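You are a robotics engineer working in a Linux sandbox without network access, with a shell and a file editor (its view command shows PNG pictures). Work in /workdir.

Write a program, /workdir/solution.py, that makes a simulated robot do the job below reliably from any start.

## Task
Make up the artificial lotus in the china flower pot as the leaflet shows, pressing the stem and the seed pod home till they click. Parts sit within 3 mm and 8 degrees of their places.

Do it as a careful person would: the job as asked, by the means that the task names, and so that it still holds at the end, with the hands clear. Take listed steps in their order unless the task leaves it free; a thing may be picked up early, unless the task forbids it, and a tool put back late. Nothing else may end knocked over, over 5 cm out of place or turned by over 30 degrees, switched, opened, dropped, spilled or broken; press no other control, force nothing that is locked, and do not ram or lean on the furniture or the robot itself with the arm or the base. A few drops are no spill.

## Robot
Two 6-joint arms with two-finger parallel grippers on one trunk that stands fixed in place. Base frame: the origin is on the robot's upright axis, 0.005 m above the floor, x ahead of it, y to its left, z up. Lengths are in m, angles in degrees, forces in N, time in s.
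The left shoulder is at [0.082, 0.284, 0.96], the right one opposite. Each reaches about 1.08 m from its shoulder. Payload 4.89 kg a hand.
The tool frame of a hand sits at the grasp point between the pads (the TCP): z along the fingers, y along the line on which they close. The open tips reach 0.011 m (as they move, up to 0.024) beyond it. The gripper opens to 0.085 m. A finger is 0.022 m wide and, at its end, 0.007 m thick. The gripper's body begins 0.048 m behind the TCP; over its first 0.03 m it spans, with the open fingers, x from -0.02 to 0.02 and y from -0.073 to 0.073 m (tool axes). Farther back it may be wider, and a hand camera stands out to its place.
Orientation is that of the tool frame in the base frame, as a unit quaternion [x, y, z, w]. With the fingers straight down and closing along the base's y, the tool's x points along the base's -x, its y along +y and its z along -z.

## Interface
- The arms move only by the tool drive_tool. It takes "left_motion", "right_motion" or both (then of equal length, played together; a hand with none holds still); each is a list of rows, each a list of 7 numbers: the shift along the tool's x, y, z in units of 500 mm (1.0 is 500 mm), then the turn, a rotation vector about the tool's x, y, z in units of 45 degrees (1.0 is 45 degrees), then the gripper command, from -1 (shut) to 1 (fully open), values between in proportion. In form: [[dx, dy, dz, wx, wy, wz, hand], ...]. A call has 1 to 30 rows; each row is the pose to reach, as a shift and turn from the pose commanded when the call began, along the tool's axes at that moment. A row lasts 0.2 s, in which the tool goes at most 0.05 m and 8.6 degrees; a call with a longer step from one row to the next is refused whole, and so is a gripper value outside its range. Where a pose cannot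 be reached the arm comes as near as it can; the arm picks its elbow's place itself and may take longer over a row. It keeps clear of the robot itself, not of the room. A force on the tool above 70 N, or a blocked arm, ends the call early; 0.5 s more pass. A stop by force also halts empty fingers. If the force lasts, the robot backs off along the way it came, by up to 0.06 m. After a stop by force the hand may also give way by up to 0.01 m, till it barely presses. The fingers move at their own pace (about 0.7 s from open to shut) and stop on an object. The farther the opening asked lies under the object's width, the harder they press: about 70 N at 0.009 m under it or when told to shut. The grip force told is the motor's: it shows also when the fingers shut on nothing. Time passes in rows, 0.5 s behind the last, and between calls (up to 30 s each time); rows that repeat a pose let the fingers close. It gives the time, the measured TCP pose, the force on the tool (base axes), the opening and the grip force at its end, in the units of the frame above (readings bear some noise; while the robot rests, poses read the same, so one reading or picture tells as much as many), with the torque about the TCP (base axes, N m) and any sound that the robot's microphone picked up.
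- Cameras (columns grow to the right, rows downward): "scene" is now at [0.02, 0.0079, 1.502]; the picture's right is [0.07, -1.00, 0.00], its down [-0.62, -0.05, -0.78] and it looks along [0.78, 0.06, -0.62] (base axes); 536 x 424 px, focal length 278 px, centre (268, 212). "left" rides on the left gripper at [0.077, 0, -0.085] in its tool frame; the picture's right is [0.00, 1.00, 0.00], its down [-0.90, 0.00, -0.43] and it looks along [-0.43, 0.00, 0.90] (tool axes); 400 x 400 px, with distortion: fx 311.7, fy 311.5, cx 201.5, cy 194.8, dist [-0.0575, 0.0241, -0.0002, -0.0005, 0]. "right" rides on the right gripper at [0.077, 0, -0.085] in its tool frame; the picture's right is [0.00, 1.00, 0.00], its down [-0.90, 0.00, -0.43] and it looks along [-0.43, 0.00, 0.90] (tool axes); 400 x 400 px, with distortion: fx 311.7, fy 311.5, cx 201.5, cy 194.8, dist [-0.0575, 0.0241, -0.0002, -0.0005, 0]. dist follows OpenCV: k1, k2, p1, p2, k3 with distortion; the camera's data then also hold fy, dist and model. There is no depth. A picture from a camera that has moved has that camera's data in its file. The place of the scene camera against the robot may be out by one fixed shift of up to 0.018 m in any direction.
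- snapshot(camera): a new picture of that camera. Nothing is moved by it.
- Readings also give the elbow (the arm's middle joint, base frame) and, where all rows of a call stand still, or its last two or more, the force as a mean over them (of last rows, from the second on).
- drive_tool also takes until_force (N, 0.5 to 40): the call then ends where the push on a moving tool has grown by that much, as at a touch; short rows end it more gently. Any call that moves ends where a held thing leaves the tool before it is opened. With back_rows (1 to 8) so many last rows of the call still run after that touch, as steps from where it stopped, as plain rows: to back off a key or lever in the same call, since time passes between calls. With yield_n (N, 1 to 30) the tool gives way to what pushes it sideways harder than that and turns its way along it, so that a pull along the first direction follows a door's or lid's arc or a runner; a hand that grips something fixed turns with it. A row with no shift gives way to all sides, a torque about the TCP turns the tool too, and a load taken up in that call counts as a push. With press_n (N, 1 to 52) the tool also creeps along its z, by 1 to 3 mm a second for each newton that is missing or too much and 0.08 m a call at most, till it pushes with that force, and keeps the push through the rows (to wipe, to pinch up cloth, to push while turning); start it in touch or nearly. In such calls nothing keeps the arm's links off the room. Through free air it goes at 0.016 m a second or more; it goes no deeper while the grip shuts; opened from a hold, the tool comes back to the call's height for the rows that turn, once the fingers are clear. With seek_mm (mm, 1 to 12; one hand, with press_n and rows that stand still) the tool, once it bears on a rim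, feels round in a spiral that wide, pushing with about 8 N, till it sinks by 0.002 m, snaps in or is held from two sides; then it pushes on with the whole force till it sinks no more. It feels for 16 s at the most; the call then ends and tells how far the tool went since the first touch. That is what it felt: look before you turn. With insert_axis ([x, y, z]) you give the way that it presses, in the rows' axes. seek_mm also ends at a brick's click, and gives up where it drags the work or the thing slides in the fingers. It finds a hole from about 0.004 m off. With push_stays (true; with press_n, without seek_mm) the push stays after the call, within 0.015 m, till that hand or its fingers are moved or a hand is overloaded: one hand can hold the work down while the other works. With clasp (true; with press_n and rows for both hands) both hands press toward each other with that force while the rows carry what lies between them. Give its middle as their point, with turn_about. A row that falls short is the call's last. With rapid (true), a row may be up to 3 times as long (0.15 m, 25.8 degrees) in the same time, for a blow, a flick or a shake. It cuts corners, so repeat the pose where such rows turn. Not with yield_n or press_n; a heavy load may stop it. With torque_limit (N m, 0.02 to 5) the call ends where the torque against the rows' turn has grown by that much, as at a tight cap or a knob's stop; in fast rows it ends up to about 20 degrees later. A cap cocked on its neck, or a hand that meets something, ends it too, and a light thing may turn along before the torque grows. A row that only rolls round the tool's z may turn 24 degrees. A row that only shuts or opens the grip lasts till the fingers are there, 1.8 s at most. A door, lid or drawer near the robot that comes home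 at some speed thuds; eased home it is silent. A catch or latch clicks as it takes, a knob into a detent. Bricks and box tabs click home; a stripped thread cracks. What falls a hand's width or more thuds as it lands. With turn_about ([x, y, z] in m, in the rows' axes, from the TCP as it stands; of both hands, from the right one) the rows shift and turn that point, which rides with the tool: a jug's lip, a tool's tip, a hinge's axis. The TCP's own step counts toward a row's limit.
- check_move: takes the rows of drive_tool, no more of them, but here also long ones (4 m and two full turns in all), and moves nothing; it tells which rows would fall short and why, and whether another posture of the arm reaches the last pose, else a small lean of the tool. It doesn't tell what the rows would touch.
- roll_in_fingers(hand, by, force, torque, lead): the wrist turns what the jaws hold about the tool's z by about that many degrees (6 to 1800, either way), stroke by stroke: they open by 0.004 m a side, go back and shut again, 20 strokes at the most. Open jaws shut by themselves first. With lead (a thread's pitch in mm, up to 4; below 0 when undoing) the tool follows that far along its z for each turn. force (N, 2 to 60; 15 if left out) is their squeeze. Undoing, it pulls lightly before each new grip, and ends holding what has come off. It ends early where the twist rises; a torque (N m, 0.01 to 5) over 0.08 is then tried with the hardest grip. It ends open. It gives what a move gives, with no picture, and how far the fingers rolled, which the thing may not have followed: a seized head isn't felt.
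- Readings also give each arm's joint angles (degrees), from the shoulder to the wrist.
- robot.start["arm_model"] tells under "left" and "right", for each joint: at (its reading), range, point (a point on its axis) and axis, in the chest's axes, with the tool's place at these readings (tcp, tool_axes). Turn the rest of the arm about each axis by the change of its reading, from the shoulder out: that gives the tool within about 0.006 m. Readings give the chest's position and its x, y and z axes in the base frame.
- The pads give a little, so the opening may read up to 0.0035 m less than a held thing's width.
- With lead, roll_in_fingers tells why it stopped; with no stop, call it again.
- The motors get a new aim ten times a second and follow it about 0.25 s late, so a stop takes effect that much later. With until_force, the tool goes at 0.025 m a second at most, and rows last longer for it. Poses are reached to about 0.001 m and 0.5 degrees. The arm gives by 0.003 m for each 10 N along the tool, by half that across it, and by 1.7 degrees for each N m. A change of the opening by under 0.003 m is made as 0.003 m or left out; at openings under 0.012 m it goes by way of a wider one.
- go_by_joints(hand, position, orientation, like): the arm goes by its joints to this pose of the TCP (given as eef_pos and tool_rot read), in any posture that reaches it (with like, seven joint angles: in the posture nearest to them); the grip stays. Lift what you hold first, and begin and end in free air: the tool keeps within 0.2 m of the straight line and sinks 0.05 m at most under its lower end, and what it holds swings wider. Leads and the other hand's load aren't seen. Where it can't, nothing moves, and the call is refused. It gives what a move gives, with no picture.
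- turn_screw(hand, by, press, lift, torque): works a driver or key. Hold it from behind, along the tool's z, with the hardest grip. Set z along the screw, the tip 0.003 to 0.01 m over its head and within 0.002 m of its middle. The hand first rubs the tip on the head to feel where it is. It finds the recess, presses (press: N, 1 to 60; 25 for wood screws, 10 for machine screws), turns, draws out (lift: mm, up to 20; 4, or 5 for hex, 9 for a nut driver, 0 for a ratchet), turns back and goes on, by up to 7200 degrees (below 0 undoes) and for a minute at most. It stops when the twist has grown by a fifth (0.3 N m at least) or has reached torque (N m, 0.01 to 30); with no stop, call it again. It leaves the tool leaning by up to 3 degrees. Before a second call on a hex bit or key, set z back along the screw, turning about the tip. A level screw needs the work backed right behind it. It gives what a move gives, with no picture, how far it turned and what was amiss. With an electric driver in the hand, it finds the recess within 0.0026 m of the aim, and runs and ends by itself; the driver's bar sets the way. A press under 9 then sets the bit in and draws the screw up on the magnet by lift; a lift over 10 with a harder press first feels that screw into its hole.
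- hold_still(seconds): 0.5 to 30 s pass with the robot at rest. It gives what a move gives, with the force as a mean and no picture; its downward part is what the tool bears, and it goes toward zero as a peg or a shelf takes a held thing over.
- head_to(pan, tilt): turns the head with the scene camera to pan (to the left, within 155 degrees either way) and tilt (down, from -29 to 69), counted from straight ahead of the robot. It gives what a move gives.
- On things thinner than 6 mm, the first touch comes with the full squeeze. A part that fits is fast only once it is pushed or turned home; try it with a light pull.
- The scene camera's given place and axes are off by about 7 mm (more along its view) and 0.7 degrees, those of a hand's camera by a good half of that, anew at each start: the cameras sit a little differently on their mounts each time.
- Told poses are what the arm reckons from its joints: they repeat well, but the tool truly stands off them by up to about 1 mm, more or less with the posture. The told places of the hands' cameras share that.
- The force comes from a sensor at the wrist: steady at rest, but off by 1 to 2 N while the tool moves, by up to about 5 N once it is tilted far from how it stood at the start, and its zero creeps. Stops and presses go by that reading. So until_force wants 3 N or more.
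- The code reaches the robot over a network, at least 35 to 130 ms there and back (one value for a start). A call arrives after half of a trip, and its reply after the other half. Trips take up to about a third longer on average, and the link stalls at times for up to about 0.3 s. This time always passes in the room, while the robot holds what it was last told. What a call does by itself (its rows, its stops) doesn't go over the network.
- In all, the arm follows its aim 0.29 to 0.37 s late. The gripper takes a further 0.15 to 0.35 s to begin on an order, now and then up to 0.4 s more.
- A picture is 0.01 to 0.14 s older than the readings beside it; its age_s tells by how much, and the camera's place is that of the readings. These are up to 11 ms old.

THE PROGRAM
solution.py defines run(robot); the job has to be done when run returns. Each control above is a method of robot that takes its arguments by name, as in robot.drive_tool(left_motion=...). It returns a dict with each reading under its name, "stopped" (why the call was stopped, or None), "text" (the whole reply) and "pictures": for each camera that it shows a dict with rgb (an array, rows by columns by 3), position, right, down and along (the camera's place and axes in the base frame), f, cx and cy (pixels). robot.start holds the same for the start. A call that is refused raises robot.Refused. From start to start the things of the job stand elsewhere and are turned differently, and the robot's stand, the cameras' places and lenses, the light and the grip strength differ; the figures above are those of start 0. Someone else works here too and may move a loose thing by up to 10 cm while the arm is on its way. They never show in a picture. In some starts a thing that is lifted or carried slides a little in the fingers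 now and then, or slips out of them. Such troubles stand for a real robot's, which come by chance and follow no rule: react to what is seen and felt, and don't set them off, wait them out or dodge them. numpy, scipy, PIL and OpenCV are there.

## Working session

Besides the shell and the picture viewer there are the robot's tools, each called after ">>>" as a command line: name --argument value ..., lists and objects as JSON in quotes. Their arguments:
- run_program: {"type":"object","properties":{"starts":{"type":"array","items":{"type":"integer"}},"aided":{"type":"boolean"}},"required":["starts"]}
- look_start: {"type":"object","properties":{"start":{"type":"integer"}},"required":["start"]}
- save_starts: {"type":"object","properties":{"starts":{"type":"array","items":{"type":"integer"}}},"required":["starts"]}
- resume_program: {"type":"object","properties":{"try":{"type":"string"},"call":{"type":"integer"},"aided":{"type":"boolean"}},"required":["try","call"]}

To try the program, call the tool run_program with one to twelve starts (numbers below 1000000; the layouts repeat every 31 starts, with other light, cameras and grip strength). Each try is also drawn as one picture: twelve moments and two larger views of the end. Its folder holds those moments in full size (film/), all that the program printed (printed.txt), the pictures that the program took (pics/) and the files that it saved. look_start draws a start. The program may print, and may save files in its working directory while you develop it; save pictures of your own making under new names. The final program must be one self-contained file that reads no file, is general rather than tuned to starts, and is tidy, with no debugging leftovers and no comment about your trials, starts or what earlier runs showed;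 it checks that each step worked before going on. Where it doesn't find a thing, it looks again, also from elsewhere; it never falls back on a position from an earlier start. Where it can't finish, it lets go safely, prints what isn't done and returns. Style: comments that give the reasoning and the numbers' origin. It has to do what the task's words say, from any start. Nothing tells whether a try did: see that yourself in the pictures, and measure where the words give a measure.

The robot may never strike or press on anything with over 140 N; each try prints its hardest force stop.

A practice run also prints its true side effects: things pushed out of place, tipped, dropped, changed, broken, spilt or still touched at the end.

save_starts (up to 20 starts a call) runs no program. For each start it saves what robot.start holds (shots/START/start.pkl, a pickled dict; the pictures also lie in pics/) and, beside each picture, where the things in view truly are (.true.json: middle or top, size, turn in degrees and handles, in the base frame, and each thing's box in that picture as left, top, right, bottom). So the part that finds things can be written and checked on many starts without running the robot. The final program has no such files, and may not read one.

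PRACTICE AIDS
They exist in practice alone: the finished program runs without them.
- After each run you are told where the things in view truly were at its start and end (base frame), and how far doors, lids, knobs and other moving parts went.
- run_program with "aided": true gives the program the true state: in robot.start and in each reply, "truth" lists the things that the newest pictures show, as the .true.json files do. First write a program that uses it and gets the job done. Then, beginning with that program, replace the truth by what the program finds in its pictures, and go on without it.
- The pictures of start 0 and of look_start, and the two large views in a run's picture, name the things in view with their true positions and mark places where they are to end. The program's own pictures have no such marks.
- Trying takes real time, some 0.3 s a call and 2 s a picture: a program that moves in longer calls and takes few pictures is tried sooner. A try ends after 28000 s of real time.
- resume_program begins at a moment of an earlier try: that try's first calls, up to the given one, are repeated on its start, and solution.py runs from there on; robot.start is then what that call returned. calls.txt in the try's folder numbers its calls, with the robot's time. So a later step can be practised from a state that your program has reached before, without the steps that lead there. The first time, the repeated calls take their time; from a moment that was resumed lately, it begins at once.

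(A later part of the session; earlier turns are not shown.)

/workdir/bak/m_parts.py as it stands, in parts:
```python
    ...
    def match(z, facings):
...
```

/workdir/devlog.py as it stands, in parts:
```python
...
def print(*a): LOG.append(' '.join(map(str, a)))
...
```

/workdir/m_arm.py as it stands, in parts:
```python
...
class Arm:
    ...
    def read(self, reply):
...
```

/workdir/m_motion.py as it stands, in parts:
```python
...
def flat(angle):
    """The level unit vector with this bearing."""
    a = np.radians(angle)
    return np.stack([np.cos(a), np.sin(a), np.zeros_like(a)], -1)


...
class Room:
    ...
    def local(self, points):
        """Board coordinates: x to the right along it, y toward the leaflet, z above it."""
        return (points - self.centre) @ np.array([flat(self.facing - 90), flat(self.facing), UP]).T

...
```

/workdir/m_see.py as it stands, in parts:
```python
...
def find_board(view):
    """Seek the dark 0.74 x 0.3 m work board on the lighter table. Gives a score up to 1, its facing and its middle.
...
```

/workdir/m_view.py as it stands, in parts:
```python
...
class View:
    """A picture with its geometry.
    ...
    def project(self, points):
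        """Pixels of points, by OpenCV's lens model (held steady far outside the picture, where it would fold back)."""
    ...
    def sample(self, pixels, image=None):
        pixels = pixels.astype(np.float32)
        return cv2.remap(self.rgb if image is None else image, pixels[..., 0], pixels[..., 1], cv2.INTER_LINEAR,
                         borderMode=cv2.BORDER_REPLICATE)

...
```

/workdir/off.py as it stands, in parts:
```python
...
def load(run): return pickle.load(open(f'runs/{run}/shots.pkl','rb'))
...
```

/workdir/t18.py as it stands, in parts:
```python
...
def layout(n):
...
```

View /workdir/runs/042_start62/film.png

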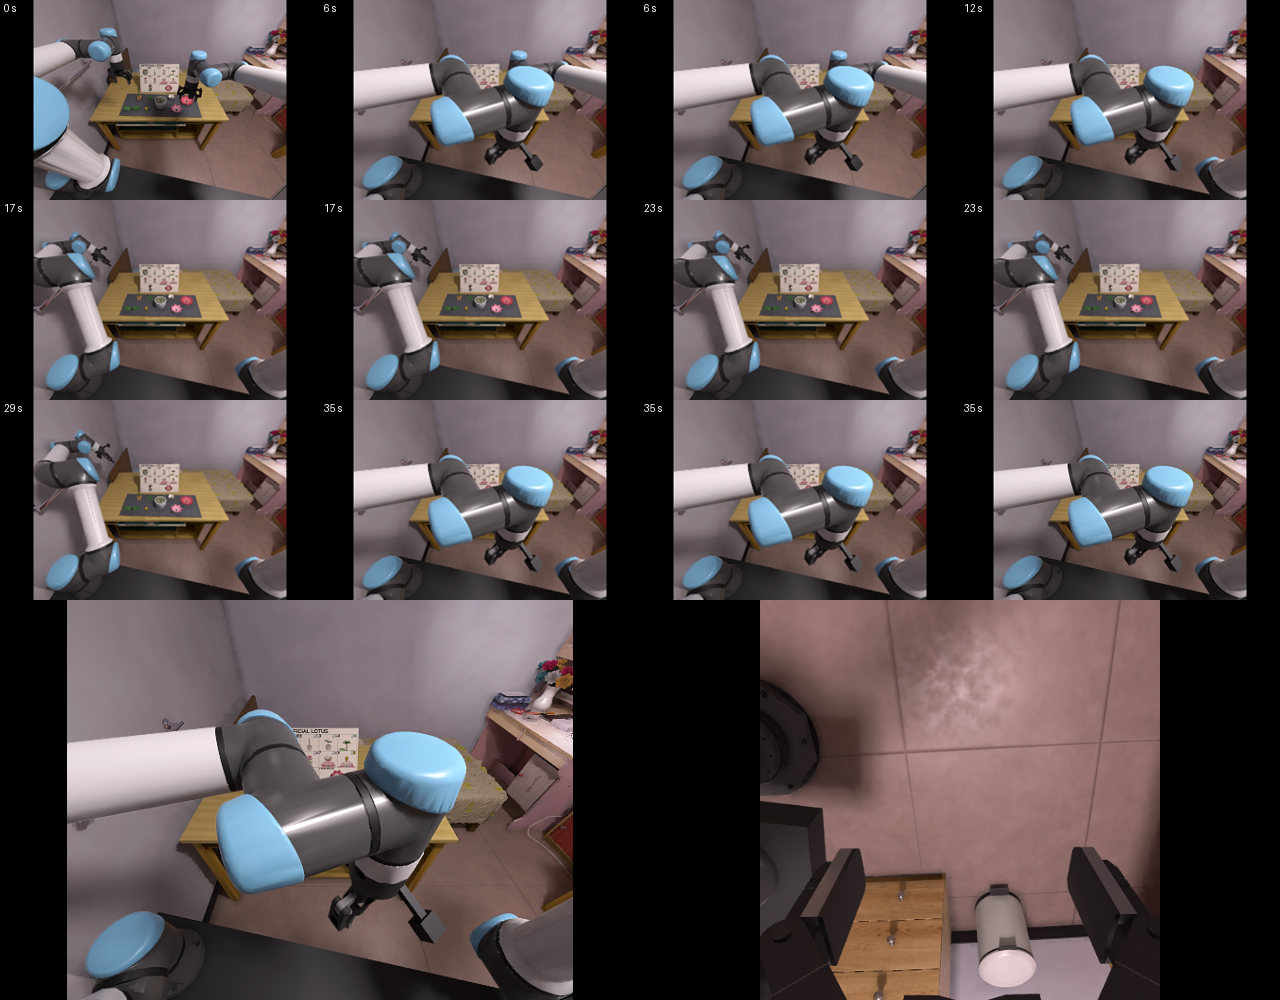

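View /workdir/runs/042_start70/film.png

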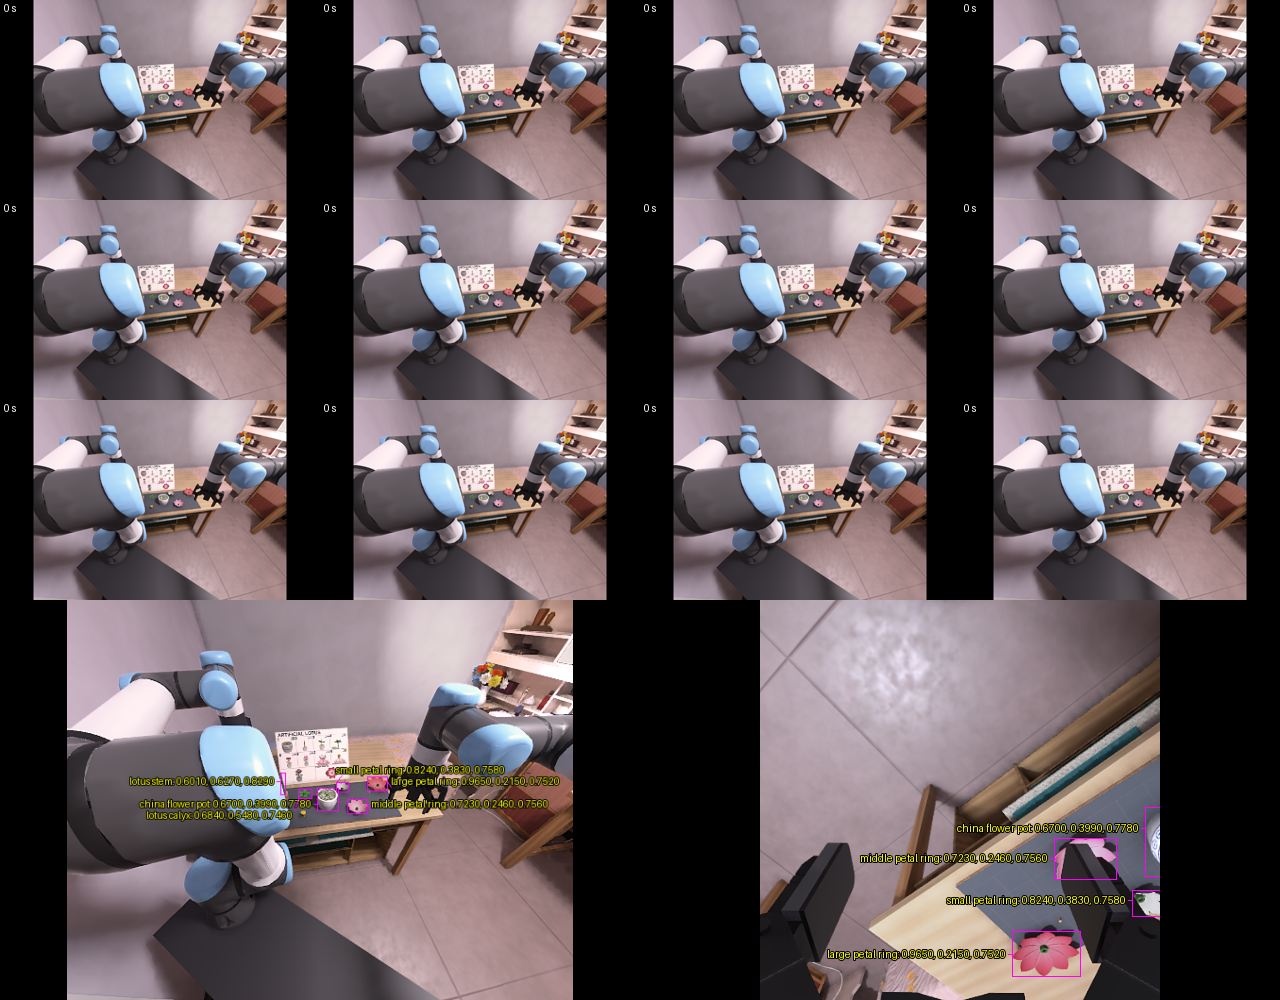

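```bash
cd /workdir && cat runs/042_start62/calls.txt | cut -c1-300; ls runs/042_start62 runs/042_start62/*/ runs/042_start70/*/
```

```text
1 5.5 s drive_tool
2 10.3 s drive_tool
3 11.7 s drive_tool
4 17.1 s drive_tool
5 18.1 s drive_tool
6 20.0 s drive_tool
7 21.2 s drive_tool
8 23.2 s drive_tool
9 24.4 s drive_tool
10 25.4 s drive_tool
11 26.5 s drive_tool
12 27.6 s drive_tool
13 29.5 s drive_tool
14 34.9 s drive_tool
runs/042_start62:
calls.txt
film
film.png
pics
printed.txt
solution.py

runs/042_start62/film/:
00_0s.png
01_6s.png
02_6s.png
03_12s.png
04_17s.png
05_17s.png
06_23s.png
07_23s.png
08_29s.png
09_35s.png
10_35s.png
11_35s.png

runs/042_start62/pics/:
000_left.json
000_left.png
000_right.json
000_right.png
000_scene.json
000_scene.png

runs/042_start70/film/:
00_0s.png
01_0s.png
02_0s.png
03_0s.png
04_0s.png
05_0s.png
06_0s.png
07_0s.png
08_0s.png
09_0s.png
10_0s.png
11_0s.png

runs/042_start70/pics/:
000_left.json
000_left.png
000_right.json
000_right.png
000_scene.json
000_scene.png
```

>>> save_starts --starts '[62,70]'

```text
shots/62: start.pkl, pics/000_scene.true.json, pics/000_right.true.json, pics/000_left.true.json
shots/70: start.pkl, pics/000_scene.true.json, pics/000_right.true.json, pics/000_left.true.json
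```

>>> save_starts --starts '[100,101,102,103,104,105,106,107,108,109,110,111,112,113,114,115,116,117,118,119]'

```text
shots/100: start.pkl, pics/000_scene.true.json, pics/000_right.true.json, pics/000_left.true.json
shots/101: start.pkl, pics/000_scene.true.json, pics/000_right.true.json, pics/000_left.true.json
shots/102: start.pkl, pics/000_scene.true.json, pics/000_right.true.json, pics/000_left.true.json
shots/103: start.pkl, pics/000_scene.true.json, pics/000_right.true.json, pics/000_left.true.json
shots/104: start.pkl, pics/000_scene.true.json, pics/000_right.true.json, pics/000_left.true.json
shots/105: start.pkl, pics/000_scene.true.json, pics/000_right.true.json, pics/000_left.true.json
shots/106: start.pkl, pics/000_scene.true.json, pics/000_right.true.json, pics/000_left.true.json
shots/107: start.pkl, pics/000_scene.true.json, pics/000_right.true.json, pics/000_left.true.json
shots/108: start.pkl, pics/000_scene.true.json, pics/000_right.true.json, pics/000_left.true.json
shots/109: start.pkl, pics/000_scene.true.json, pics/000_right.true.json, pics/000_left.true.json
shots/110: start.pkl, pics/000_scene.true.json, pics/000_right.true.json, pics/000_left.true.json
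shots/111: start.pkl, pics/000_scene.true.json, pics/000_right.true.json, pics/000_left.true.json
shots/112: start.pkl, pics/000_scene.true.json, pics/000_right.true.json, pics/000_left.true.json
shots/113: start.pkl, pics/000_scene.true.json, pics/000_right.true.json, pics/000_left.true.json
shots/114: start.pkl, pics/000_scene.true.json, pics/000_right.true.json, pics/000_left.true.json
shots/115: start.pkl, pics/000_scene.true.json, pics/000_right.true.json, pics/000_left.true.json
shots/116: start.pkl, pics/000_scene.true.json, pics/000_right.true.json, pics/000_left.true.json
shots/117: start.pkl, pics/000_scene.true.json, pics/000_right.true.json, pics/000_left.true.json
shots/118: start.pkl, pics/000_scene.true.json, pics/000_right.true.json, pics/000_left.true.json
shots/119: start.pkl, pics/000_scene.true.json, pics/000_right.true.json, pics/000_left.true.json
```

>>> save_starts --starts '[120,121,122,123,124,125,126,127,128,129,130,131,132,133,134,135,136,137,138,139]'

```text
shots/120: start.pkl, pics/000_scene.true.json, pics/000_right.true.json, pics/000_left.true.json
shots/121: start.pkl, pics/000_scene.true.json, pics/000_right.true.json, pics/000_left.true.json
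shots/122: start.pkl, pics/000_scene.true.json, pics/000_right.true.json, pics/000_left.true.json
shots/123: start.pkl, pics/000_scene.true.json, pics/000_right.true.json, pics/000_left.true.json
shots/124: start.pkl, pics/000_scene.true.json, pics/000_right.true.json, pics/000_left.true.json
shots/125: start.pkl, pics/000_scene.true.json, pics/000_right.true.json, pics/000_left.true.json
shots/126: start.pkl, pics/000_scene.true.json, pics/000_right.true.json, pics/000_left.true.json
shots/127: start.pkl, pics/000_scene.true.json, pics/000_right.true.json, pics/000_left.true.json
shots/128: start.pkl, pics/000_scene.true.json, pics/000_right.true.json, pics/000_left.true.json
shots/129: start.pkl, pics/000_scene.true.json, pics/000_right.true.json, pics/000_left.true.json
shots/130: start.pkl, pics/000_scene.true.json, pics/000_right.true.json, pics/000_left.true.json
shots/131: start.pkl, pics/000_scene.true.json, pics/000_right.true.json, pics/000_left.true.json
shots/132: start.pkl, pics/000_scene.true.json, pics/000_right.true.json, pics/000_left.true.json
shots/133: start.pkl, pics/000_scene.true.json, pics/000_right.true.json, pics/000_left.true.json
shots/134: start.pkl, pics/000_scene.true.json, pics/000_right.true.json, pics/000_left.true.json
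shots/135: start.pkl, pics/000_scene.true.json, pics/000_right.true.json, pics/000_left.true.json
shots/136: start.pkl, pics/000_scene.true.json, pics/000_right.true.json, pics/000_left.true.json
shots/137: start.pkl, pics/000_scene.true.json, pics/000_right.true.json, pics/000_left.true.json
shots/138: start.pkl, pics/000_scene.true.json, pics/000_right.true.json, pics/000_left.true.json
shots/139: start.pkl, pics/000_scene.true.json, pics/000_right.true.json, pics/000_left.true.json
```

```bash
cd /workdir; grep -n "def find_board" -A48 m_see.py m_parts.py | cut -d- -f3- | head -70; cat > t37.py <<'E'
from off import *
import glob,json,sys,os
def truth(n):
    T={}
    for f in glob.glob(f'shots/{n}/pics/*.true.json'):
        j=json.load(open(f)); j=j.get('things',j) if isinstance(j,dict) else j
        for t in j: T[t['name']]=t
    return T
if __name__=='__main__':
  from t18 import layout
  for n in eval(sys.argv[1]):
    st=pickle.load(open(f'shots/{n}/start.pkl','rb')); job=layout(n); r=job.room
    s,f,c=find_board(View(st['pictures']['scene']))
    me=r.local(np.zeros(3))
    print(n,n%31,f"face {r.facing:.0f} me {me[0]:.2f} {me[1]:.2f} | s {s:.2f} df {f-r.facing:.0f}",(r.local(c)*100).round().astype(int))
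E
python3 t37.py "[0,8,62,70]+list(range(100,140))"
```

```text
m_see.py:275:def find_board(view):
    """Seek the dark 0.74 x 0.3 m work board on the lighter table. Gives a score up to 1, its facing and its middle.

    Only at the right height and turn do all four edges of that rectangle fall on steps from dark to light.
    """
    cell, half = 0.005, 200  # a square 2 m wide before the robot covers all that it can reach
    wide, deep = round(0.37 / cell), round(0.15 / cell)

    def steps(plan, axis, box):
        return cv2.blur(np.nan_to_num(np.tanh((np.roll(plan, -2, axis) - np.roll(plan, 2, axis)) / 0.2)), box)

    def matches(z, facings):
        middle = np.array([0.7, 0.0, z])
        plan = view.plan(middle, half * cell, cell, np.where(view.clear, view.tone[..., 2], np.nan))
        plan = cv2.GaussianBlur(plan, (0, 0), 1.0)
        for facing in facings:
            square = cv2.warpAffine(plan, cv2.getRotationMatrix2D((half, half), float(facing), 1), plan.shape,
                                    borderMode=cv2.BORDER_REPLICATE)
            ahead, across = steps(square, 1, (1, 2 * wide + 1)), steps(square, 0, (2 * deep + 1, 1))
            far, near = np.roll(ahead, -deep, 1), -np.roll(ahead, deep, 1)
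            ends = np.roll(across, -wide, 0) - np.roll(across, wide, 0)
            score = (far + near + ends + 2 * np.minimum(far, near)) / 6  # an arm may hide an end, hardly a long side
            y, x = np.unravel_index(score.argmax(), score.shape)
            yield score[y, x], facing, middle + cell * ((x - half) * flat(facing) + (y - half) * flat(facing + 90))

    def best(heights, facings):
        return max((match for z in heights for match in matches(z, facings)), key=lambda match: match[0])

    _, facing, centre = best(np.arange(0.6, 0.92, 0.03), np.arange(-60, 61, 3.0))
    return best(centre[2] + np.arange(-0.03, 0.031, 0.005), facing + np.arange(-2, 2.1, 0.5))
0 0 face 9 me 0.03 -0.76 | s 0.84 df -0 [ 0  0 -3]
8 8 face 39 me -0.11 -0.79 | s 0.74 df 0 [-1  0  0]
62 0 face 9 me 0.03 -0.76 | s 0.53 df -71 [-58  65   6]
70 8 face 39 me -0.11 -0.79 | s 0.52 df 0 [16 -5  9]
100 7 face 8 me 0.02 -0.85 | s 0.70 df 2 [-1  1  1]
101 8 face 39 me -0.11 -0.79 | s 0.73 df 0 [ 1  1 -1]
102 9 face -3 me 0.05 -0.82 | s 0.78 df 0 [-1  1 -1]
103 10 face 3 me 0.14 -0.76 | s 0.69 df 0 [ 0 -1 -2]
104 11 face 0 me 0.05 -0.82 | s 0.82 df 0 [-1 -2  2]
105 12 face 0 me -0.02 -0.82 | s 0.81 df 0 [-2 -1 -2]
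106 13 face 13 me -0.08 -0.77 | s 0.63 df 0 [ 0 -1 -1]
107 14 face -37 me -0.00 -0.75 | s 0.65 df 50 [55 24 12]
108 15 face 9 me -0.06 -0.87 | s 0.64 df 0 [ 1  1 -2]
109 16 face 3 me 0.02 -0.86 | s 0.69 df -0 [ 1  1 -2]
110 17 face 7 me -0.02 -0.85 | s 0.80 df 0 [-1  0 -1]
111 18 face -9 me -0.02 -0.77 | s 0.70 df -1 [-1  1 -1]
112 19 face 32 me -0.05 -0.79 | s 0.64 df 1 [ 0 -3  3]
113 20 face 0 me 0.10 -0.81 | s 0.80 df 1 [ 1  2 -2]
114 21 face 15 me -0.03 -0.84 | s 0.63 df 0 [ 0 -1 -1]
115 22 face -7 me 0.08 -0.77 | s 0.83 df 0 [ 0 -1 -2]
116 23 face -12 me 0.09 -0.75 | s 0.71 df -2 [-1  0  0]
117 24 face -9 me 0.11 -0.78 | s 0.74 df 0 [ 1 -1  0]
118 25 face -14 me 0.14 -0.76 | s 0.87 df 0 [-1 -1 -1]
119 26 face 13 me -0.01 -0.84 | s 0.71 df 2 [ 0  0 -1]
120 27 face 11 me 0.04 -0.90 | s 0.72 df -2 [-2 -2 -1]
121 28 face 32 me -0.07 -0.79 | s 0.79 df 0 [ 0  0 -2]
122 29 face -11 me 0.11 -0.77 | s 0.78 df 0 [0 0 0]
123 30 face -4 me 0.02 -0.82 | s 0.61 df 1 [ 0 -1  1]
124 0 face 9 me 0.03 -0.76 | s 0.67 df -0 [ 0  0 -2]
125 1 face 1 me 0.09 -0.85 | s 0.72 df 0 [ 0 -1 -2]
126 2 face -13 me -0.01 -0.80 | s 0.75 df 0 [-2  1  0]
127 3 face -7 me 0.02 -0.82 | s 0.74 df 1 [2 1 0]
128 4 face 4 me 0.09 -0.86 | s 0.64 df -1 [ 0 -1 -2]
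129 5 face 7 me 0.02 -0.79 | s 0.72 df -1 [-1 -1 -1]
130 6 face 9 me 0.06 -0.77 | s 0.73 df -1 [ 0  0 -3]
131 7 face 8 me 0.02 -0.85 | s 0.63 df 1 [ 1 -1  0]
132 8 face 39 me -0.11 -0.79 | s 0.66 df -0 [ 1 -1  0]
133 9 face -3 me 0.05 -0.82 | s 0.76 df -0 [ 0 -2 -1]
134 10 face 3 me 0.14 -0.76 | s 0.71 df 0 [ 0  0 -3]
135 11 face 0 me 0.05 -0.82 | s 0.64 df 0 [ 0 -2 -2]
136 12 face 0 me -0.02 -0.82 | s 0.59 df 0 [ 1 -1 -2]
137 13 face 13 me -0.08 -0.77 | s 0.83 df -0 [ 1  0 -3]
138 14 face -37 me -0.00 -0.75 | s 0.59 df 50 [53 25 13]
139 15 face 9 me -0.06 -0.87 | s 0.69 df 0 [-3  0  0]
```

```bash
cd /workdir; python3 - <<'E'
import cv2,numpy as np
ims=[cv2.resize(cv2.imread(f'shots/{n}/pics/000_scene.png')[90:330,100:420],None,fx=2.2,fy=2.2,interpolation=cv2.INTER_CUBIC) for n in (62,70,107,138)]
cv2.imwrite('v/a.png',np.vstack([np.hstack(ims[:2]),np.hstack(ims[2:])]))
E
sed -n 1,110p m_view.py
```

```text
# ----------------------------------------------------------------------------------------------------------------------
# Cameras
# ----------------------------------------------------------------------------------------------------------------------

# Turns log(R, G, B) into log(R/G), log(B/G) and brightness. The two ratios do not depend on how bright the light is.
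OPPONENT = np.float32([[1, 0, 0.2], [-1, -1, 0.2], [0, 1, 0.2]])


class View:
    """A picture with its geometry.

    `mount` corrects the told camera by a shift and a rotation vector in its own axes. All views of one camera share
    that array, so calibrating it also mends the pictures taken before. `cast` is the camera's colour cast.
    """

    def __init__(self, picture, mount=None, cast=(0.0, 0.0), hand=None):
        self.picture, self.rgb = picture, picture["rgb"].astype(np.float32)
        self.mount = np.zeros(6) if mount is None else mount
        self.told_axes = Rotation.from_matrix(np.array([picture[k] for k in ("right", "down", "along")]).T).as_matrix()
        self.middle = np.array([picture["cx"], picture["cy"]])
        self.focal = np.array([picture["f"], picture.get("fy", picture["f"])])
        self.dist = np.array(picture.get("dist", np.zeros(5)), float)
        # `tone` serves for colours, `shade` for edges: its larger offset keeps the grain of dark areas from counting.
        smooth = cv2.GaussianBlur(self.rgb, (0, 0), 0.7)
        self.tone = np.log(smooth + 10) @ OPPONENT - np.float32([*cast, 0])
        self.shade = np.log(smooth + 80) @ OPPONENT * np.float32([1.6, 1.6, 2])
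        self.clear = np.zeros(smooth.shape[:2], np.uint8)
        self.clear[3:-3, 3:-3] = 1
        if hand:
            self.hide_hand(*hand)

    def hide_hand(self, tcp, axes, opening):
        """Strike the gripper from the pixels that count, as three convex pieces a side (corners in tool axes)."""
        pad, tip = opening / 2 - 0.0005, finger_length(opening)
        finger = [(0.012, pad, tip + 0.001), (0.012, pad + 0.01, tip + 0.001), (0.012, pad, tip - 0.04),
                  (0.012, pad + 0.018, tip - 0.04)]
        links = [(0.015, pad + 0.002, tip - 0.036), (0.015, pad + 0.022, tip - 0.036), (0.02, pad + 0.036, tip - 0.05),
                 (0.02, pad + 0.002, tip - 0.045), (0.02, 0.075, -0.06), (0.02, 0.006, -0.07)]
        palm = [(0.02, 0, -0.046), (0.02, 0.04, -0.046), (0.02, 0, -0.07)]
        for side in (-1, 1):
            for corners in (finger, links, palm):
                hull = np.array([(k * x, side * y, z) for x, y, z in corners for k in (-1, 1)])
                pixels = np.round(self.project(tcp + hull @ axes.T)).astype(np.int32)
                cv2.fillConvexPoly(self.clear, cv2.convexHull(pixels), 0)

    @property
    def position(self):
        return self.picture["position"] + self.told_axes @ self.mount[:3]

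    @property
    def axes(self):
        return self.told_axes @ cv2.Rodrigues(self.mount[3:6])[0]

    def project(self, points):
        """Pixels of points, by OpenCV's lens model (held steady far outside the picture, where it would fold back)."""
        c = (points - self.position) @ self.axes
        depth = np.maximum(c[..., 2], 1e-3)
        x, y = c[..., 0] / depth, c[..., 1] / depth
        k1, k2, p1, p2, k3 = self.dist
        r2 = np.minimum(x * x + y * y, 2.0)
        gain = 1 + r2 * (k1 + r2 * (k2 + r2 * k3))
        return self.middle + self.focal * np.stack([x * gain + 2 * p1 * x * y + p2 * (r2 + 2 * x * x),
                                                    y * gain + 2 * p2 * x * y + p1 * (r2 + 2 * y * y)], -1)

    def on_level(self, pixels, z):
        """Where the rays through these pixels meet the height z."""
        plain = ((np.asarray(pixels, float) - self.middle) / self.focal).reshape(-1, 1, 2)
        plain = cv2.undistortPoints(plain, np.eye(3), self.dist).reshape(-1, 2)
        rays = np.c_[plain, np.ones(len(plain))] @ self.axes.T
        return self.position + rays * ((z - self.position[2]) / rays[:, 2:])

    def sample(self, pixels, image=None):
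        pixels = pixels.astype(np.float32)
        return cv2.remap(self.rgb if image is None else image, pixels[..., 0], pixels[..., 1], cv2.INTER_LINEAR,
                         borderMode=cv2.BORDER_REPLICATE)

    def plan(self, centre, half, cell, image=None):
        """The picture laid onto the level square round `centre`, as if seen from straight above."""
        return self.sample(self.project(level_grid(centre, half, cell)), image)


def level_grid(centre, half, cell):
    steps = np.arange(-round(half / cell), round(half / cell) + 1) * cell
    x, y = np.meshgrid(steps, steps)
    return centre + np.stack([x, y, np.zeros_like(x)], -1)


def match_patch(image, patch):
    """Where the patch's corner fits best in the image, to a fraction of a cell, and the correlation there."""
    scores = cv2.matchTemplate(image, patch, cv2.TM_CCOEFF_NORMED)
    row, col = np.unravel_index(np.argmax(scores[1:-1, 1:-1]), np.subtract(scores.shape, 2))
    near = scores[row:row + 3, col:col + 3]
    shift = [np.clip((c - a) / (2 * max(2 * b - a - c, 1e-9)), -1, 1) for a, b, c in (near[1], near[:, 1])]
    return np.array([col + 1 + shift[0], row + 1 + shift[1]]), near[1, 1]


def calibrate(views, gravel):
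    """Find the views' common mount from the speckled, level gravel in the pot, whose middle is roughly `gravel`.

    Patches of the first view are found again in the others. The arm's poses are exact to a millimetre, so only the
    right mount and the right height of the gravel make all views agree. Gives the gravel's middle, the misfit (about
    0.5 when all is well) and the number of patches found in each view.
    """
    mount, cell, half = views[0].mount, 0.0004, 0.07  # a cell is a little finer than a pixel at 0.18 m
    mid, core, patch, slack = round(half / cell), 70, 19, 8  # in cells
    # Two rings of patches between the stem's socket and the pot's rim.
    spots = np.array([r * flat(a) for r, n in ((0.019, 6), (0.031, 12)) for a in np.arange(n) * 360 / n])
    cells = np.round((spots[:, :2] + half) / cell).astype(int)
```

View /workdir/v/a.png

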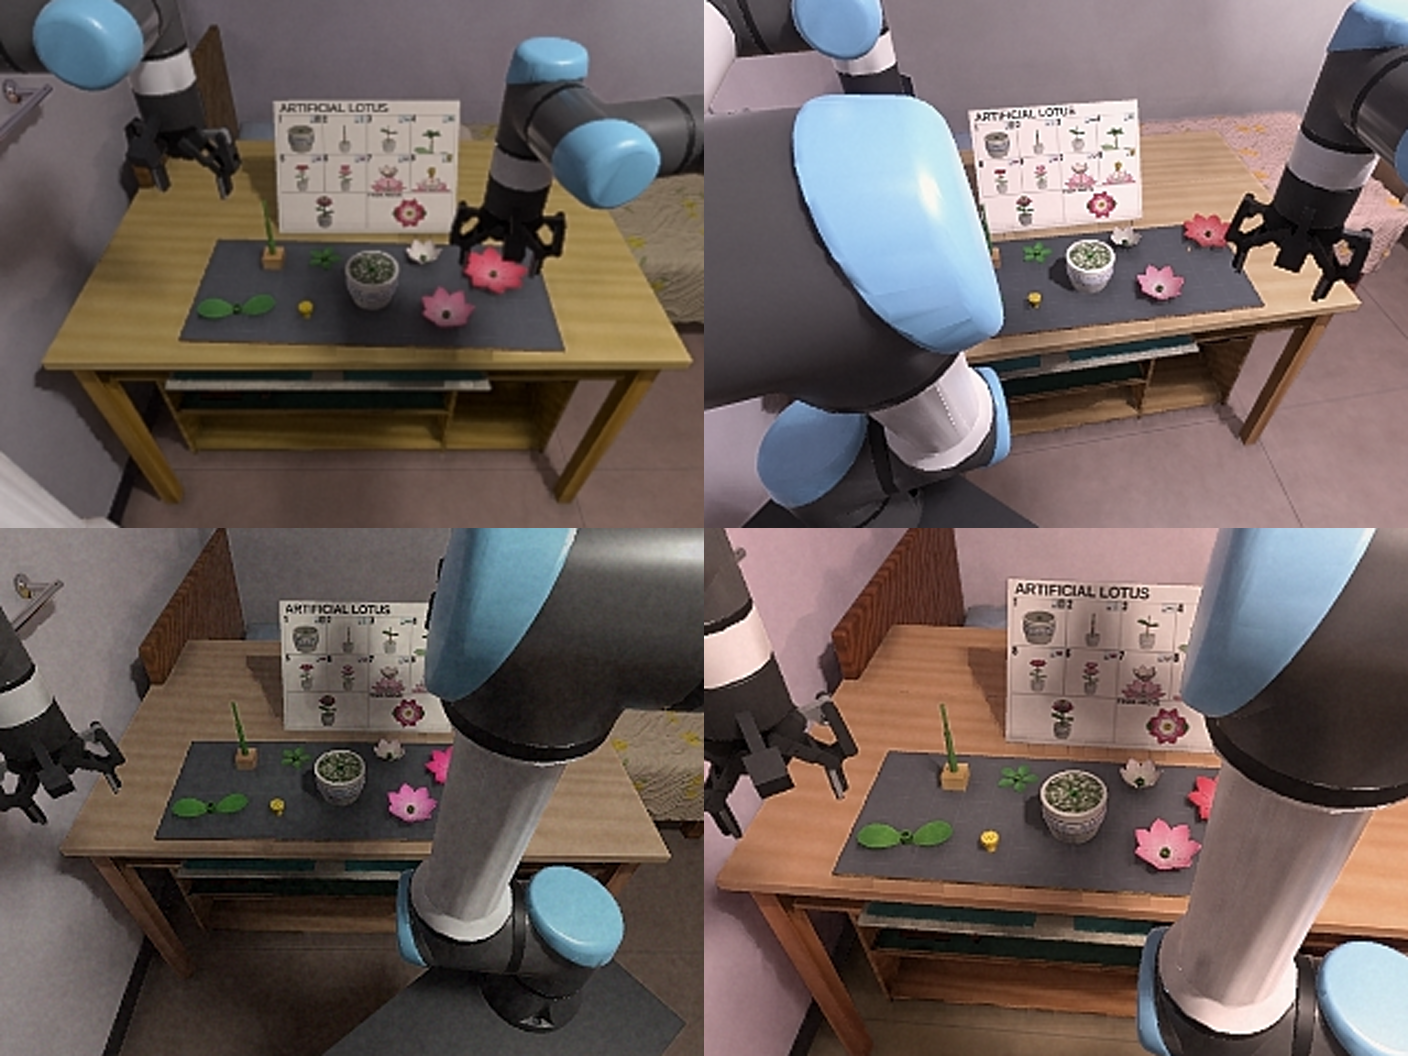

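```bash
cd /workdir && ls shots | sort -n | tr '\n' ' '; cat > t38.py <<'E'
from off import *
import os
from t18 import layout
R=[]
for n in sorted(int(x) for x in os.listdir('shots')):
    st=pickle.load(open(f'shots/{n}/start.pkl','rb')); r=layout(n).room; v=View(st['pictures']['scene'])
    x=np.linspace(-.3,.3,61)[:,None]
    def line(y): return np.median(v.sample(v.project(r.centre+x*flat(r.facing-90)+y*flat(r.facing))[None],v.tone)[0],0)
    outs=[line(y) for y in np.arange(-.2,-.14,.005)]; o=max(outs,key=lambda t:t[2]); i=line(-.1)
    R.append((n,o[0]-o[1]-i[0]+i[1],o[2]-i[2],*(v.project(r.centre)-v.middle),r.centre[2]))
R=np.array(R); print(R[R[:,1].argsort()][:8]); print(R[R[:,2].argsort()][:8]); print(R.min(0),R.max(0))
E
python3 t38.py; sed -n 1,140p m_see.py
```

```text
0 1 2 3 4 5 6 7 8 9 10 11 12 13 14 15 16 17 18 19 20 21 22 23 24 25 26 27 28 29 30 62 70 100 101 102 103 104 105 106 107 108 109 110 111 112 113 114 115 116 117 118 119 120 121 122 123 124 125 126 127 128 129 130 131 132 133 134 135 136 137 138 139 [[  2.     0.28   0.57 -14.17   2.11   0.73]
 [  4.     0.28   0.52  15.48  36.5    0.74]
 [ 16.     0.29   0.38  10.42  22.35   0.75]
 [118.     0.32   0.51  11.31   7.06   0.75]
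 [111.     0.32   0.32  17.19  36.97   0.75]
 [ 11.     0.33   0.44  20.21  52.11   0.75]
 [  0.     0.33   0.49 -23.48  35.63   0.74]
 [ 14.     0.34   0.23  12.41   6.68   0.75]]
[[138.     0.52   0.16   3.09   9.38   0.75]
 [107.     0.4    0.18 -12.73  -8.99   0.75]
 [ 14.     0.34   0.23  12.41   6.68   0.75]
 [112.     0.5    0.23   8.85  13.22   0.74]
 [ 70.     0.43   0.25   6.11   5.43   0.74]
 [135.     0.41   0.28  18.35  47.1    0.75]
 [128.     0.52   0.29  -0.4   30.     0.74]
 [ 15.     0.5    0.3   25.61  21.03   0.75]]
[  0.     0.28   0.16 -39.19 -45.7    0.73] [139.     0.74   0.58  45.37  59.62   0.75]


# ----------------------------------------------------------------------------------------------------------------------
# Finding things by their outlines
# ----------------------------------------------------------------------------------------------------------------------

# Shares of an outline that lie on edges. The thing itself scores 0.7 to 1, clutter up to about 0.4.
LIKELY, SURE, CERTAIN = 0.4, 0.5, 0.65
WIDE_SEARCH = (10, 6, 4, 2.5, 2)  # pixels to both sides of an outline whose place is only roughly known


class Shape:
    """A thing's outline round its upright axis, given in millimetres above its foot.

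    fold:    how often it repeats in a full turn
    petal:   the corners (x, y, z) of half a petal, which points along x
    circles: edges seen from all sides, as (distance from the axis, radius, z, number of points)
    rims:    edges seen on the far (TOP) or near (FOOT) side only, as (radius, z, side)
    walls:   cones seen by their two flanks, as (radius at the bottom, bottom, top, growth of the radius with height)
    colours: rings of probes, as (radius, z, number, bearing of the first, colour)
    """

    def __init__(self, name, fold=1, petal=(), circles=(), rims=(), walls=(), colours=()):
        self.name, self.fold, self.period = name, fold, 360.0 / fold
        self.rims, self.walls = rims, walls
        points, tangents = [np.zeros((0, 3))], [np.zeros((0, 3))]
        turns = [Rotation.from_euler("z", k * self.period, degrees=True) for k in range(fold)]
        for a, b in zip(np.array(petal, float), np.array(petal[1:], float)):
            piece = a + np.array([[0.25], [0.75]]) * (b - a)
            for turn in turns:
                for mirror in ([1, 1, 1], [1, -1, 1]):
                    points.append(turn.apply(piece * mirror))
                    tangents.append(turn.apply([(b - a) * mirror] * 2))
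        for offset, radius, z, count in circles:
            around = np.arange(count) * 360.0 / count
            for turn in turns if offset else turns[:1]:
                points.append(turn.apply([offset, 0, z]) + radius * flat(around))
                tangents.append(flat(around + 90))
        self.points, self.tangents = np.vstack(points) / 1000, np.vstack(tangents)
        self.tangents /= np.linalg.norm(self.tangents, axis=1, keepdims=True)
        self.colours = [((radius * flat(np.arange(count) * 360.0 / count + first) + z * UP) / 1000, colour)
                        for radius, z, count, first, colour in colours]

    def edges(self, eye):
        """Points and tangents of the outline as it shows from `eye`, all in metres in the thing's own frame."""
        points, tangents = [self.points], [self.tangents]
        toward, distance, height = bearing(eye), 1000 * np.hypot(eye[0], eye[1]), 1000 * eye[2]
        for radius, z, side in self.rims:
            around = np.arange(-172.5, 180, 15)
            around = toward + around[side * (radius - distance * np.cos(np.radians(around))) * (height - z) > 0]
            points.append((radius * flat(around) + z * UP) / 1000)
            tangents.append(flat(around + 90))
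        for radius, low, high, flare in self.walls:
            graze = (radius + flare * (height - low)) / max(distance, 1e-6)
            if abs(graze) < 0.8:  # seen from along its axis a cone has no flanks
                for out in flat(toward + np.degrees(np.arccos(graze)) * np.array([-1, 1])):
                    steps = np.arange(1, high - low, 2.5)[:, None]
                    points.append((radius * out + low * UP + steps * (UP + flare * out)) / 1000)
                    tangents.append(np.tile(UP + flare * out, (len(steps), 1)))
        return np.vstack(points), np.vstack(tangents)


def upright(point, turn=0.0):
    return np.array([*point[:3], turn, 0.0, 0.0])


def turned(place, angle):
    return place + [0, 0, 0, angle, 0, 0]


def stance(place):
    """The axes, as columns, of a thing at this place."""
    lean, turn = np.radians([[place[4], place[5], 0.0], [0.0, 0.0, place[3]]])
    return cv2.Rodrigues(lean)[0] @ cv2.Rodrigues(turn)[0]


def place_of(point, axes):
    lean = np.arccos(np.clip(axes[2, 2], -1, 1)) * flat(bearing(axes[:, 2]) + 90)
    righted = cv2.Rodrigues(-lean)[0] @ axes
    return np.array([*point, bearing(righted[:, 0]), *np.degrees(lean[:2])])


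def along(place, height):
    """The point on a thing's axis at this height over its foot."""
    return place[:3] + height * stance(place)[:, 2]


def overturned(place):
    return np.hypot(*place[4:]) > 45


def best_of(findings):
    """The best of some (place, quality) pairs."""
    return max(findings, key=lambda finding: finding[1])


def find_edges(view, shape, point, axes, reach):
    """Search `reach` pixels to both sides of the expected outline for the strongest edge that runs along with it.

    Gives the outline points that met one, the pixels and normals there, and which of all points are in sight.
    """
    own, tangents = shape.edges((view.position - point) @ axes)
    points = point + own @ axes.T
    pixels = view.project(points)
    course = view.project(points + 1e-4 * tangents @ axes.T) - pixels
    course /= np.linalg.norm(course, axis=1, keepdims=True) + 1e-12
    normal = course[:, ::-1] * [1, -1]
    steps = np.arange(-reach - 1.5, reach + 1.6, 0.5)
    line = pixels[:, None] + steps[:, None] * normal[:, None]
    # Three lines side by side: their mean smooths the grain, their difference betrays an edge that runs askew.
    lines = [view.sample(line + k * course[:, None], view.shade) for k in (-1, 0, 1)]
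    tone, skew = np.mean(lines, 0), np.linalg.norm(lines[2] - lines[0], axis=2)[:, 3:-3]
    clear = view.sample(line, view.clear) > 0
    slope = np.linalg.norm(tone[:, 4:] - tone[:, :-4], axis=2)
    a, b, c = slope[:, :-2], slope[:, 1:-1], slope[:, 2:]
    steps = steps[3:-3]
    peaks = (b >= a) & (b > c) & (b > 0.05) & clear[:, 2:-4] & clear[:, 4:-2]
    merit = np.where(peaks, b * np.exp(-(steps / reach) ** 2), 0)
    rows, best = np.arange(len(own)), merit.argmax(1)
    a, b, c = a[rows, best], b[rows, best], c[rows, best]
    offset = steps[best] + 0.25 * (c - a) / np.maximum(2 * b - a - c, 1e-6)
    seen = clear[:, clear.shape[1] // 2]
    found = seen & (merit[rows, best] > 0) & (skew[rows, best] < 0.6 * b)
    return own[found], (pixels + offset[:, None] * normal)[found], normal[found], seen


def fit_shape(views, shape, guess, leeway, reaches=(6, 4, 2.5, 2), share=0.6, pivot=0.0, heading=0.0, tries=0):
    """Pull the outline onto the edges in the views. Gives the place and the share of the outline that lies on edges.

    leeway:  how far the guess may be out, entry by entry like a place, in axes turned to `heading`; 0 fixes an entry
    reaches: the edge search's width in pixels, round by round
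    share:   how much of the outline has to be in sight to earn full marks
    pivot:   the height on the thing's axis about which it may lean
    tries:   the number of scattered guesses from which the five most promising are refined as well
    """
    leeway, frame, guess_axes = np.array(leeway, float), stance([0, 0, 0, heading, 0, 0]), stance(guess)
    lever = guess_axes[:, 2] * pivot

    def moved(x):
        change = x * leeway
```

```bash
cd /workdir && cp m_see.py bak/m_see_pre62.py && python3 - <<'E'
s=open('m_see.py').read()
old=s[s.index('def find_board'):]
new='''def find_board(view):
    """Seek the dark grey 0.74 x 0.3 m work board on the wooden table. Gives a score up to 1, its facing and its middle.

    Only at the right height and turn do all four edges of that rectangle fall on steps to something both lighter and
    warmer. Either alone would also fit the robot's arms and their shadows.
    """
    cell, half = 0.005, 200  # a square 2 m wide before the robot covers all that it can reach
    wide, deep = round(0.37 / cell), round(0.15 / cell)
    # Wood is at least 0.15 lighter and 0.3 warmer than the board. The picture's blur halves a step.
    woodiness = np.dstack([view.tone[..., 2] / 0.075, (view.tone[..., 0] - view.tone[..., 1]) / 0.15])
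    woodiness[view.clear == 0] = np.nan

    def sides(plan, axis, out, box):
        """For a board round each cell, the share of its two edges across this axis that step up outward."""
        step = np.nan_to_num(np.tanh(np.roll(plan, -2, axis) - np.roll(plan, 2, axis)))
        return [np.roll(cv2.blur(np.minimum(k * step[..., 0], k * step[..., 1]).clip(0), box), -k * out, axis)
                for k in (1, -1)]

    def matches(z, facings):
        middle = np.array([0.7, 0.0, z])
        plan = cv2.GaussianBlur(view.plan(middle, half * cell, cell, woodiness), (0, 0), 1.0)
        for facing in facings:
            square = cv2.warpAffine(plan, cv2.getRotationMatrix2D((half, half), float(facing), 1), plan.shape[:2],
                                    borderMode=cv2.BORDER_REPLICATE)
            far, near = sides(square, 1, deep, (1, 2 * wide + 1))
            ends = sum(sides(square, 0, wide, (2 * deep + 1, 1)))
            score = (far + near + ends + 2 * np.minimum(far, near)) / 6  # an arm may hide an end, hardly a long side
            y, x = np.unravel_index(score.argmax(), score.shape)
            yield score[y, x], facing, middle + cell * ((x - half) * flat(facing) + (y - half) * flat(facing + 90))

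    def best(heights, facings):
        globals().setdefault('ALL', []).append([m for z in heights for m in matches(z, facings)] if 'LAST' in globals() else 0)  #D
        return max((match for z in heights for match in matches(z, facings)), key=lambda match: match[0])

    _, facing, centre = best(np.arange(0.6, 0.92, 0.03), np.arange(-60, 61, 3.0))
    return best(centre[2] + np.arange(-0.03, 0.031, 0.005), facing + np.arange(-2, 2.1, 0.5))
'''
open('m_see.py','w').write(s.replace(old,new))
E
cat > t37.py <<'E'
from off import *
import off,glob,json,sys,os
from multiprocessing import Pool
from t18 import layout
def one(n):
    cv2.setNumThreads(1)
    st=pickle.load(open(f'shots/{n}/start.pkl','rb')); r=layout(n).room; off.ALL=[]
    s,f,c=find_board(View(st['pictures']['scene']))
    A=off.ALL[0]; wrong=lambda m: abs(m[1]-r.facing)>6 or np.linalg.norm(m[2]-r.centre)>.15
    return n,n%31,s,max(m[0] for m in A if not wrong(m)),max(m[0] for m in A if wrong(m)),f-r.facing,*(r.local(c)*100)
if __name__=='__main__':
    with Pool(2) as p: R=np.array(p.map(one,eval(sys.argv[1]) if len(sys.argv)>1 else sorted(int(x) for x in os.listdir('shots'))))
    print(R[(R[:,3]/R[:,4]).argsort()][:10]); print(R[abs(R[:,6:]).max(1).argsort()][-8:]); print(R.min(0)[2:],R.max(0)[2:],R.mean(0)[2:],sep='\n')
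E
time OMP_NUM_THREADS=1 python3 t37.py
```

```text
multiprocessing.pool.RemoteTraceback: 
"""
Traceback (most recent call last):
  File "/workdir/t37.py", line 10, in one
    return n,n%31,s,max(m[0] for m in A if not wrong(m)),max(m[0] for m in A if wrong(m)),f-r.facing,*(r.local(c)*100)
                                      ^
TypeError: 'int' object is not iterable
"""

The above exception was the direct cause of the following exception:

Traceback (most recent call last):
  File "/workdir/t37.py", line 12, in <module>
    with Pool(2) as p: R=np.array(p.map(one,eval(sys.argv[1]) if len(sys.argv)>1 else sorted(int(x) for x in os.listdir('shots'))))
                                  ~~~~~^^^^^^^^^^^^^^^^^^^^^^^^^^^^^^^^^^^^^^^^^^^^^^^^^^^^^^^^^^^^^^^^^^^^^^^^^^^^^^^^^^^^^^^^^^^
TypeError: 'int' object is not iterable

real	0m13.548s
user	0m24.060s
sys	0m0.993s
```

```bash
cd /workdir && python3 - <<'E'
s=open('m_see.py').read()
import re
l=[x for x in s.split('\n') if "setdefault('ALL'" in x][0]
s=s.replace(l,"        if 'ALL' in globals(): ALL.append([m for z in heights for m in matches(z, facings)]); return max(ALL[-1], key=lambda m: m[0])  #D")
open('m_see.py','w').write(s)
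E
time OMP_NUM_THREADS=1 python3 t37.py
```

```text
[[107.    14.     0.63   0.62   0.45  -1.    -1.4    1.09  -3.8 ]
 [ 26.    26.     0.77   0.73   0.49   0.5   -0.36   2.69  -3.5 ]
 [ 70.     8.     0.46   0.46   0.31  -0.5    0.13   2.01   0.  ]
 [ 28.    28.     0.73   0.7    0.47  -0.5   -0.93   0.19  -2.4 ]
 [113.    20.     0.74   0.7    0.47   1.     0.13   3.92  -4.  ]
 [ 20.    20.     0.73   0.7    0.47   0.5    2.28   2.03  -3.5 ]
 [  9.     9.     0.72   0.72   0.47   0.5   -0.08   2.05  -4.  ]
 [134.    10.     0.75   0.75   0.5    0.     0.09   1.05  -3.6 ]
 [ 14.    14.     0.62   0.61   0.4    0.5   -1.42  -0.34  -3.8 ]
 [138.    14.     0.65   0.64   0.42  -0.5   -1.1   -0.55   0.2 ]]
[[128.     4.     0.74   0.72   0.47  -1.    -0.95   1.14  -3.7 ]
 [107.    14.     0.63   0.62   0.45  -1.    -1.4    1.09  -3.8 ]
 [ 14.    14.     0.62   0.61   0.4    0.5   -1.42  -0.34  -3.8 ]
 [125.     1.     0.71   0.65   0.43   1.    -0.5    1.73  -3.8 ]
 [  9.     9.     0.72   0.72   0.47   0.5   -0.08   2.05  -4.  ]
 [113.    20.     0.74   0.7    0.47   1.     0.13   3.92  -4.  ]
 [ 18.    18.     0.77   0.76   0.46   1.     0.26   4.72  -4.4 ]
 [137.    13.     0.8    0.8    0.47  -0.5    0.91   2.02  -5.  ]]
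[ 0.46  0.46  0.31 -1.5  -2.61 -1.64 -5.  ]
[0.92 0.9  0.53 1.5  2.28 4.72 0.7 ]
[ 0.75  0.73  0.44  0.1  -0.35  1.07 -2.22]
real	2m0.981s
user	3m32.471s
sys	0m6.845s
```

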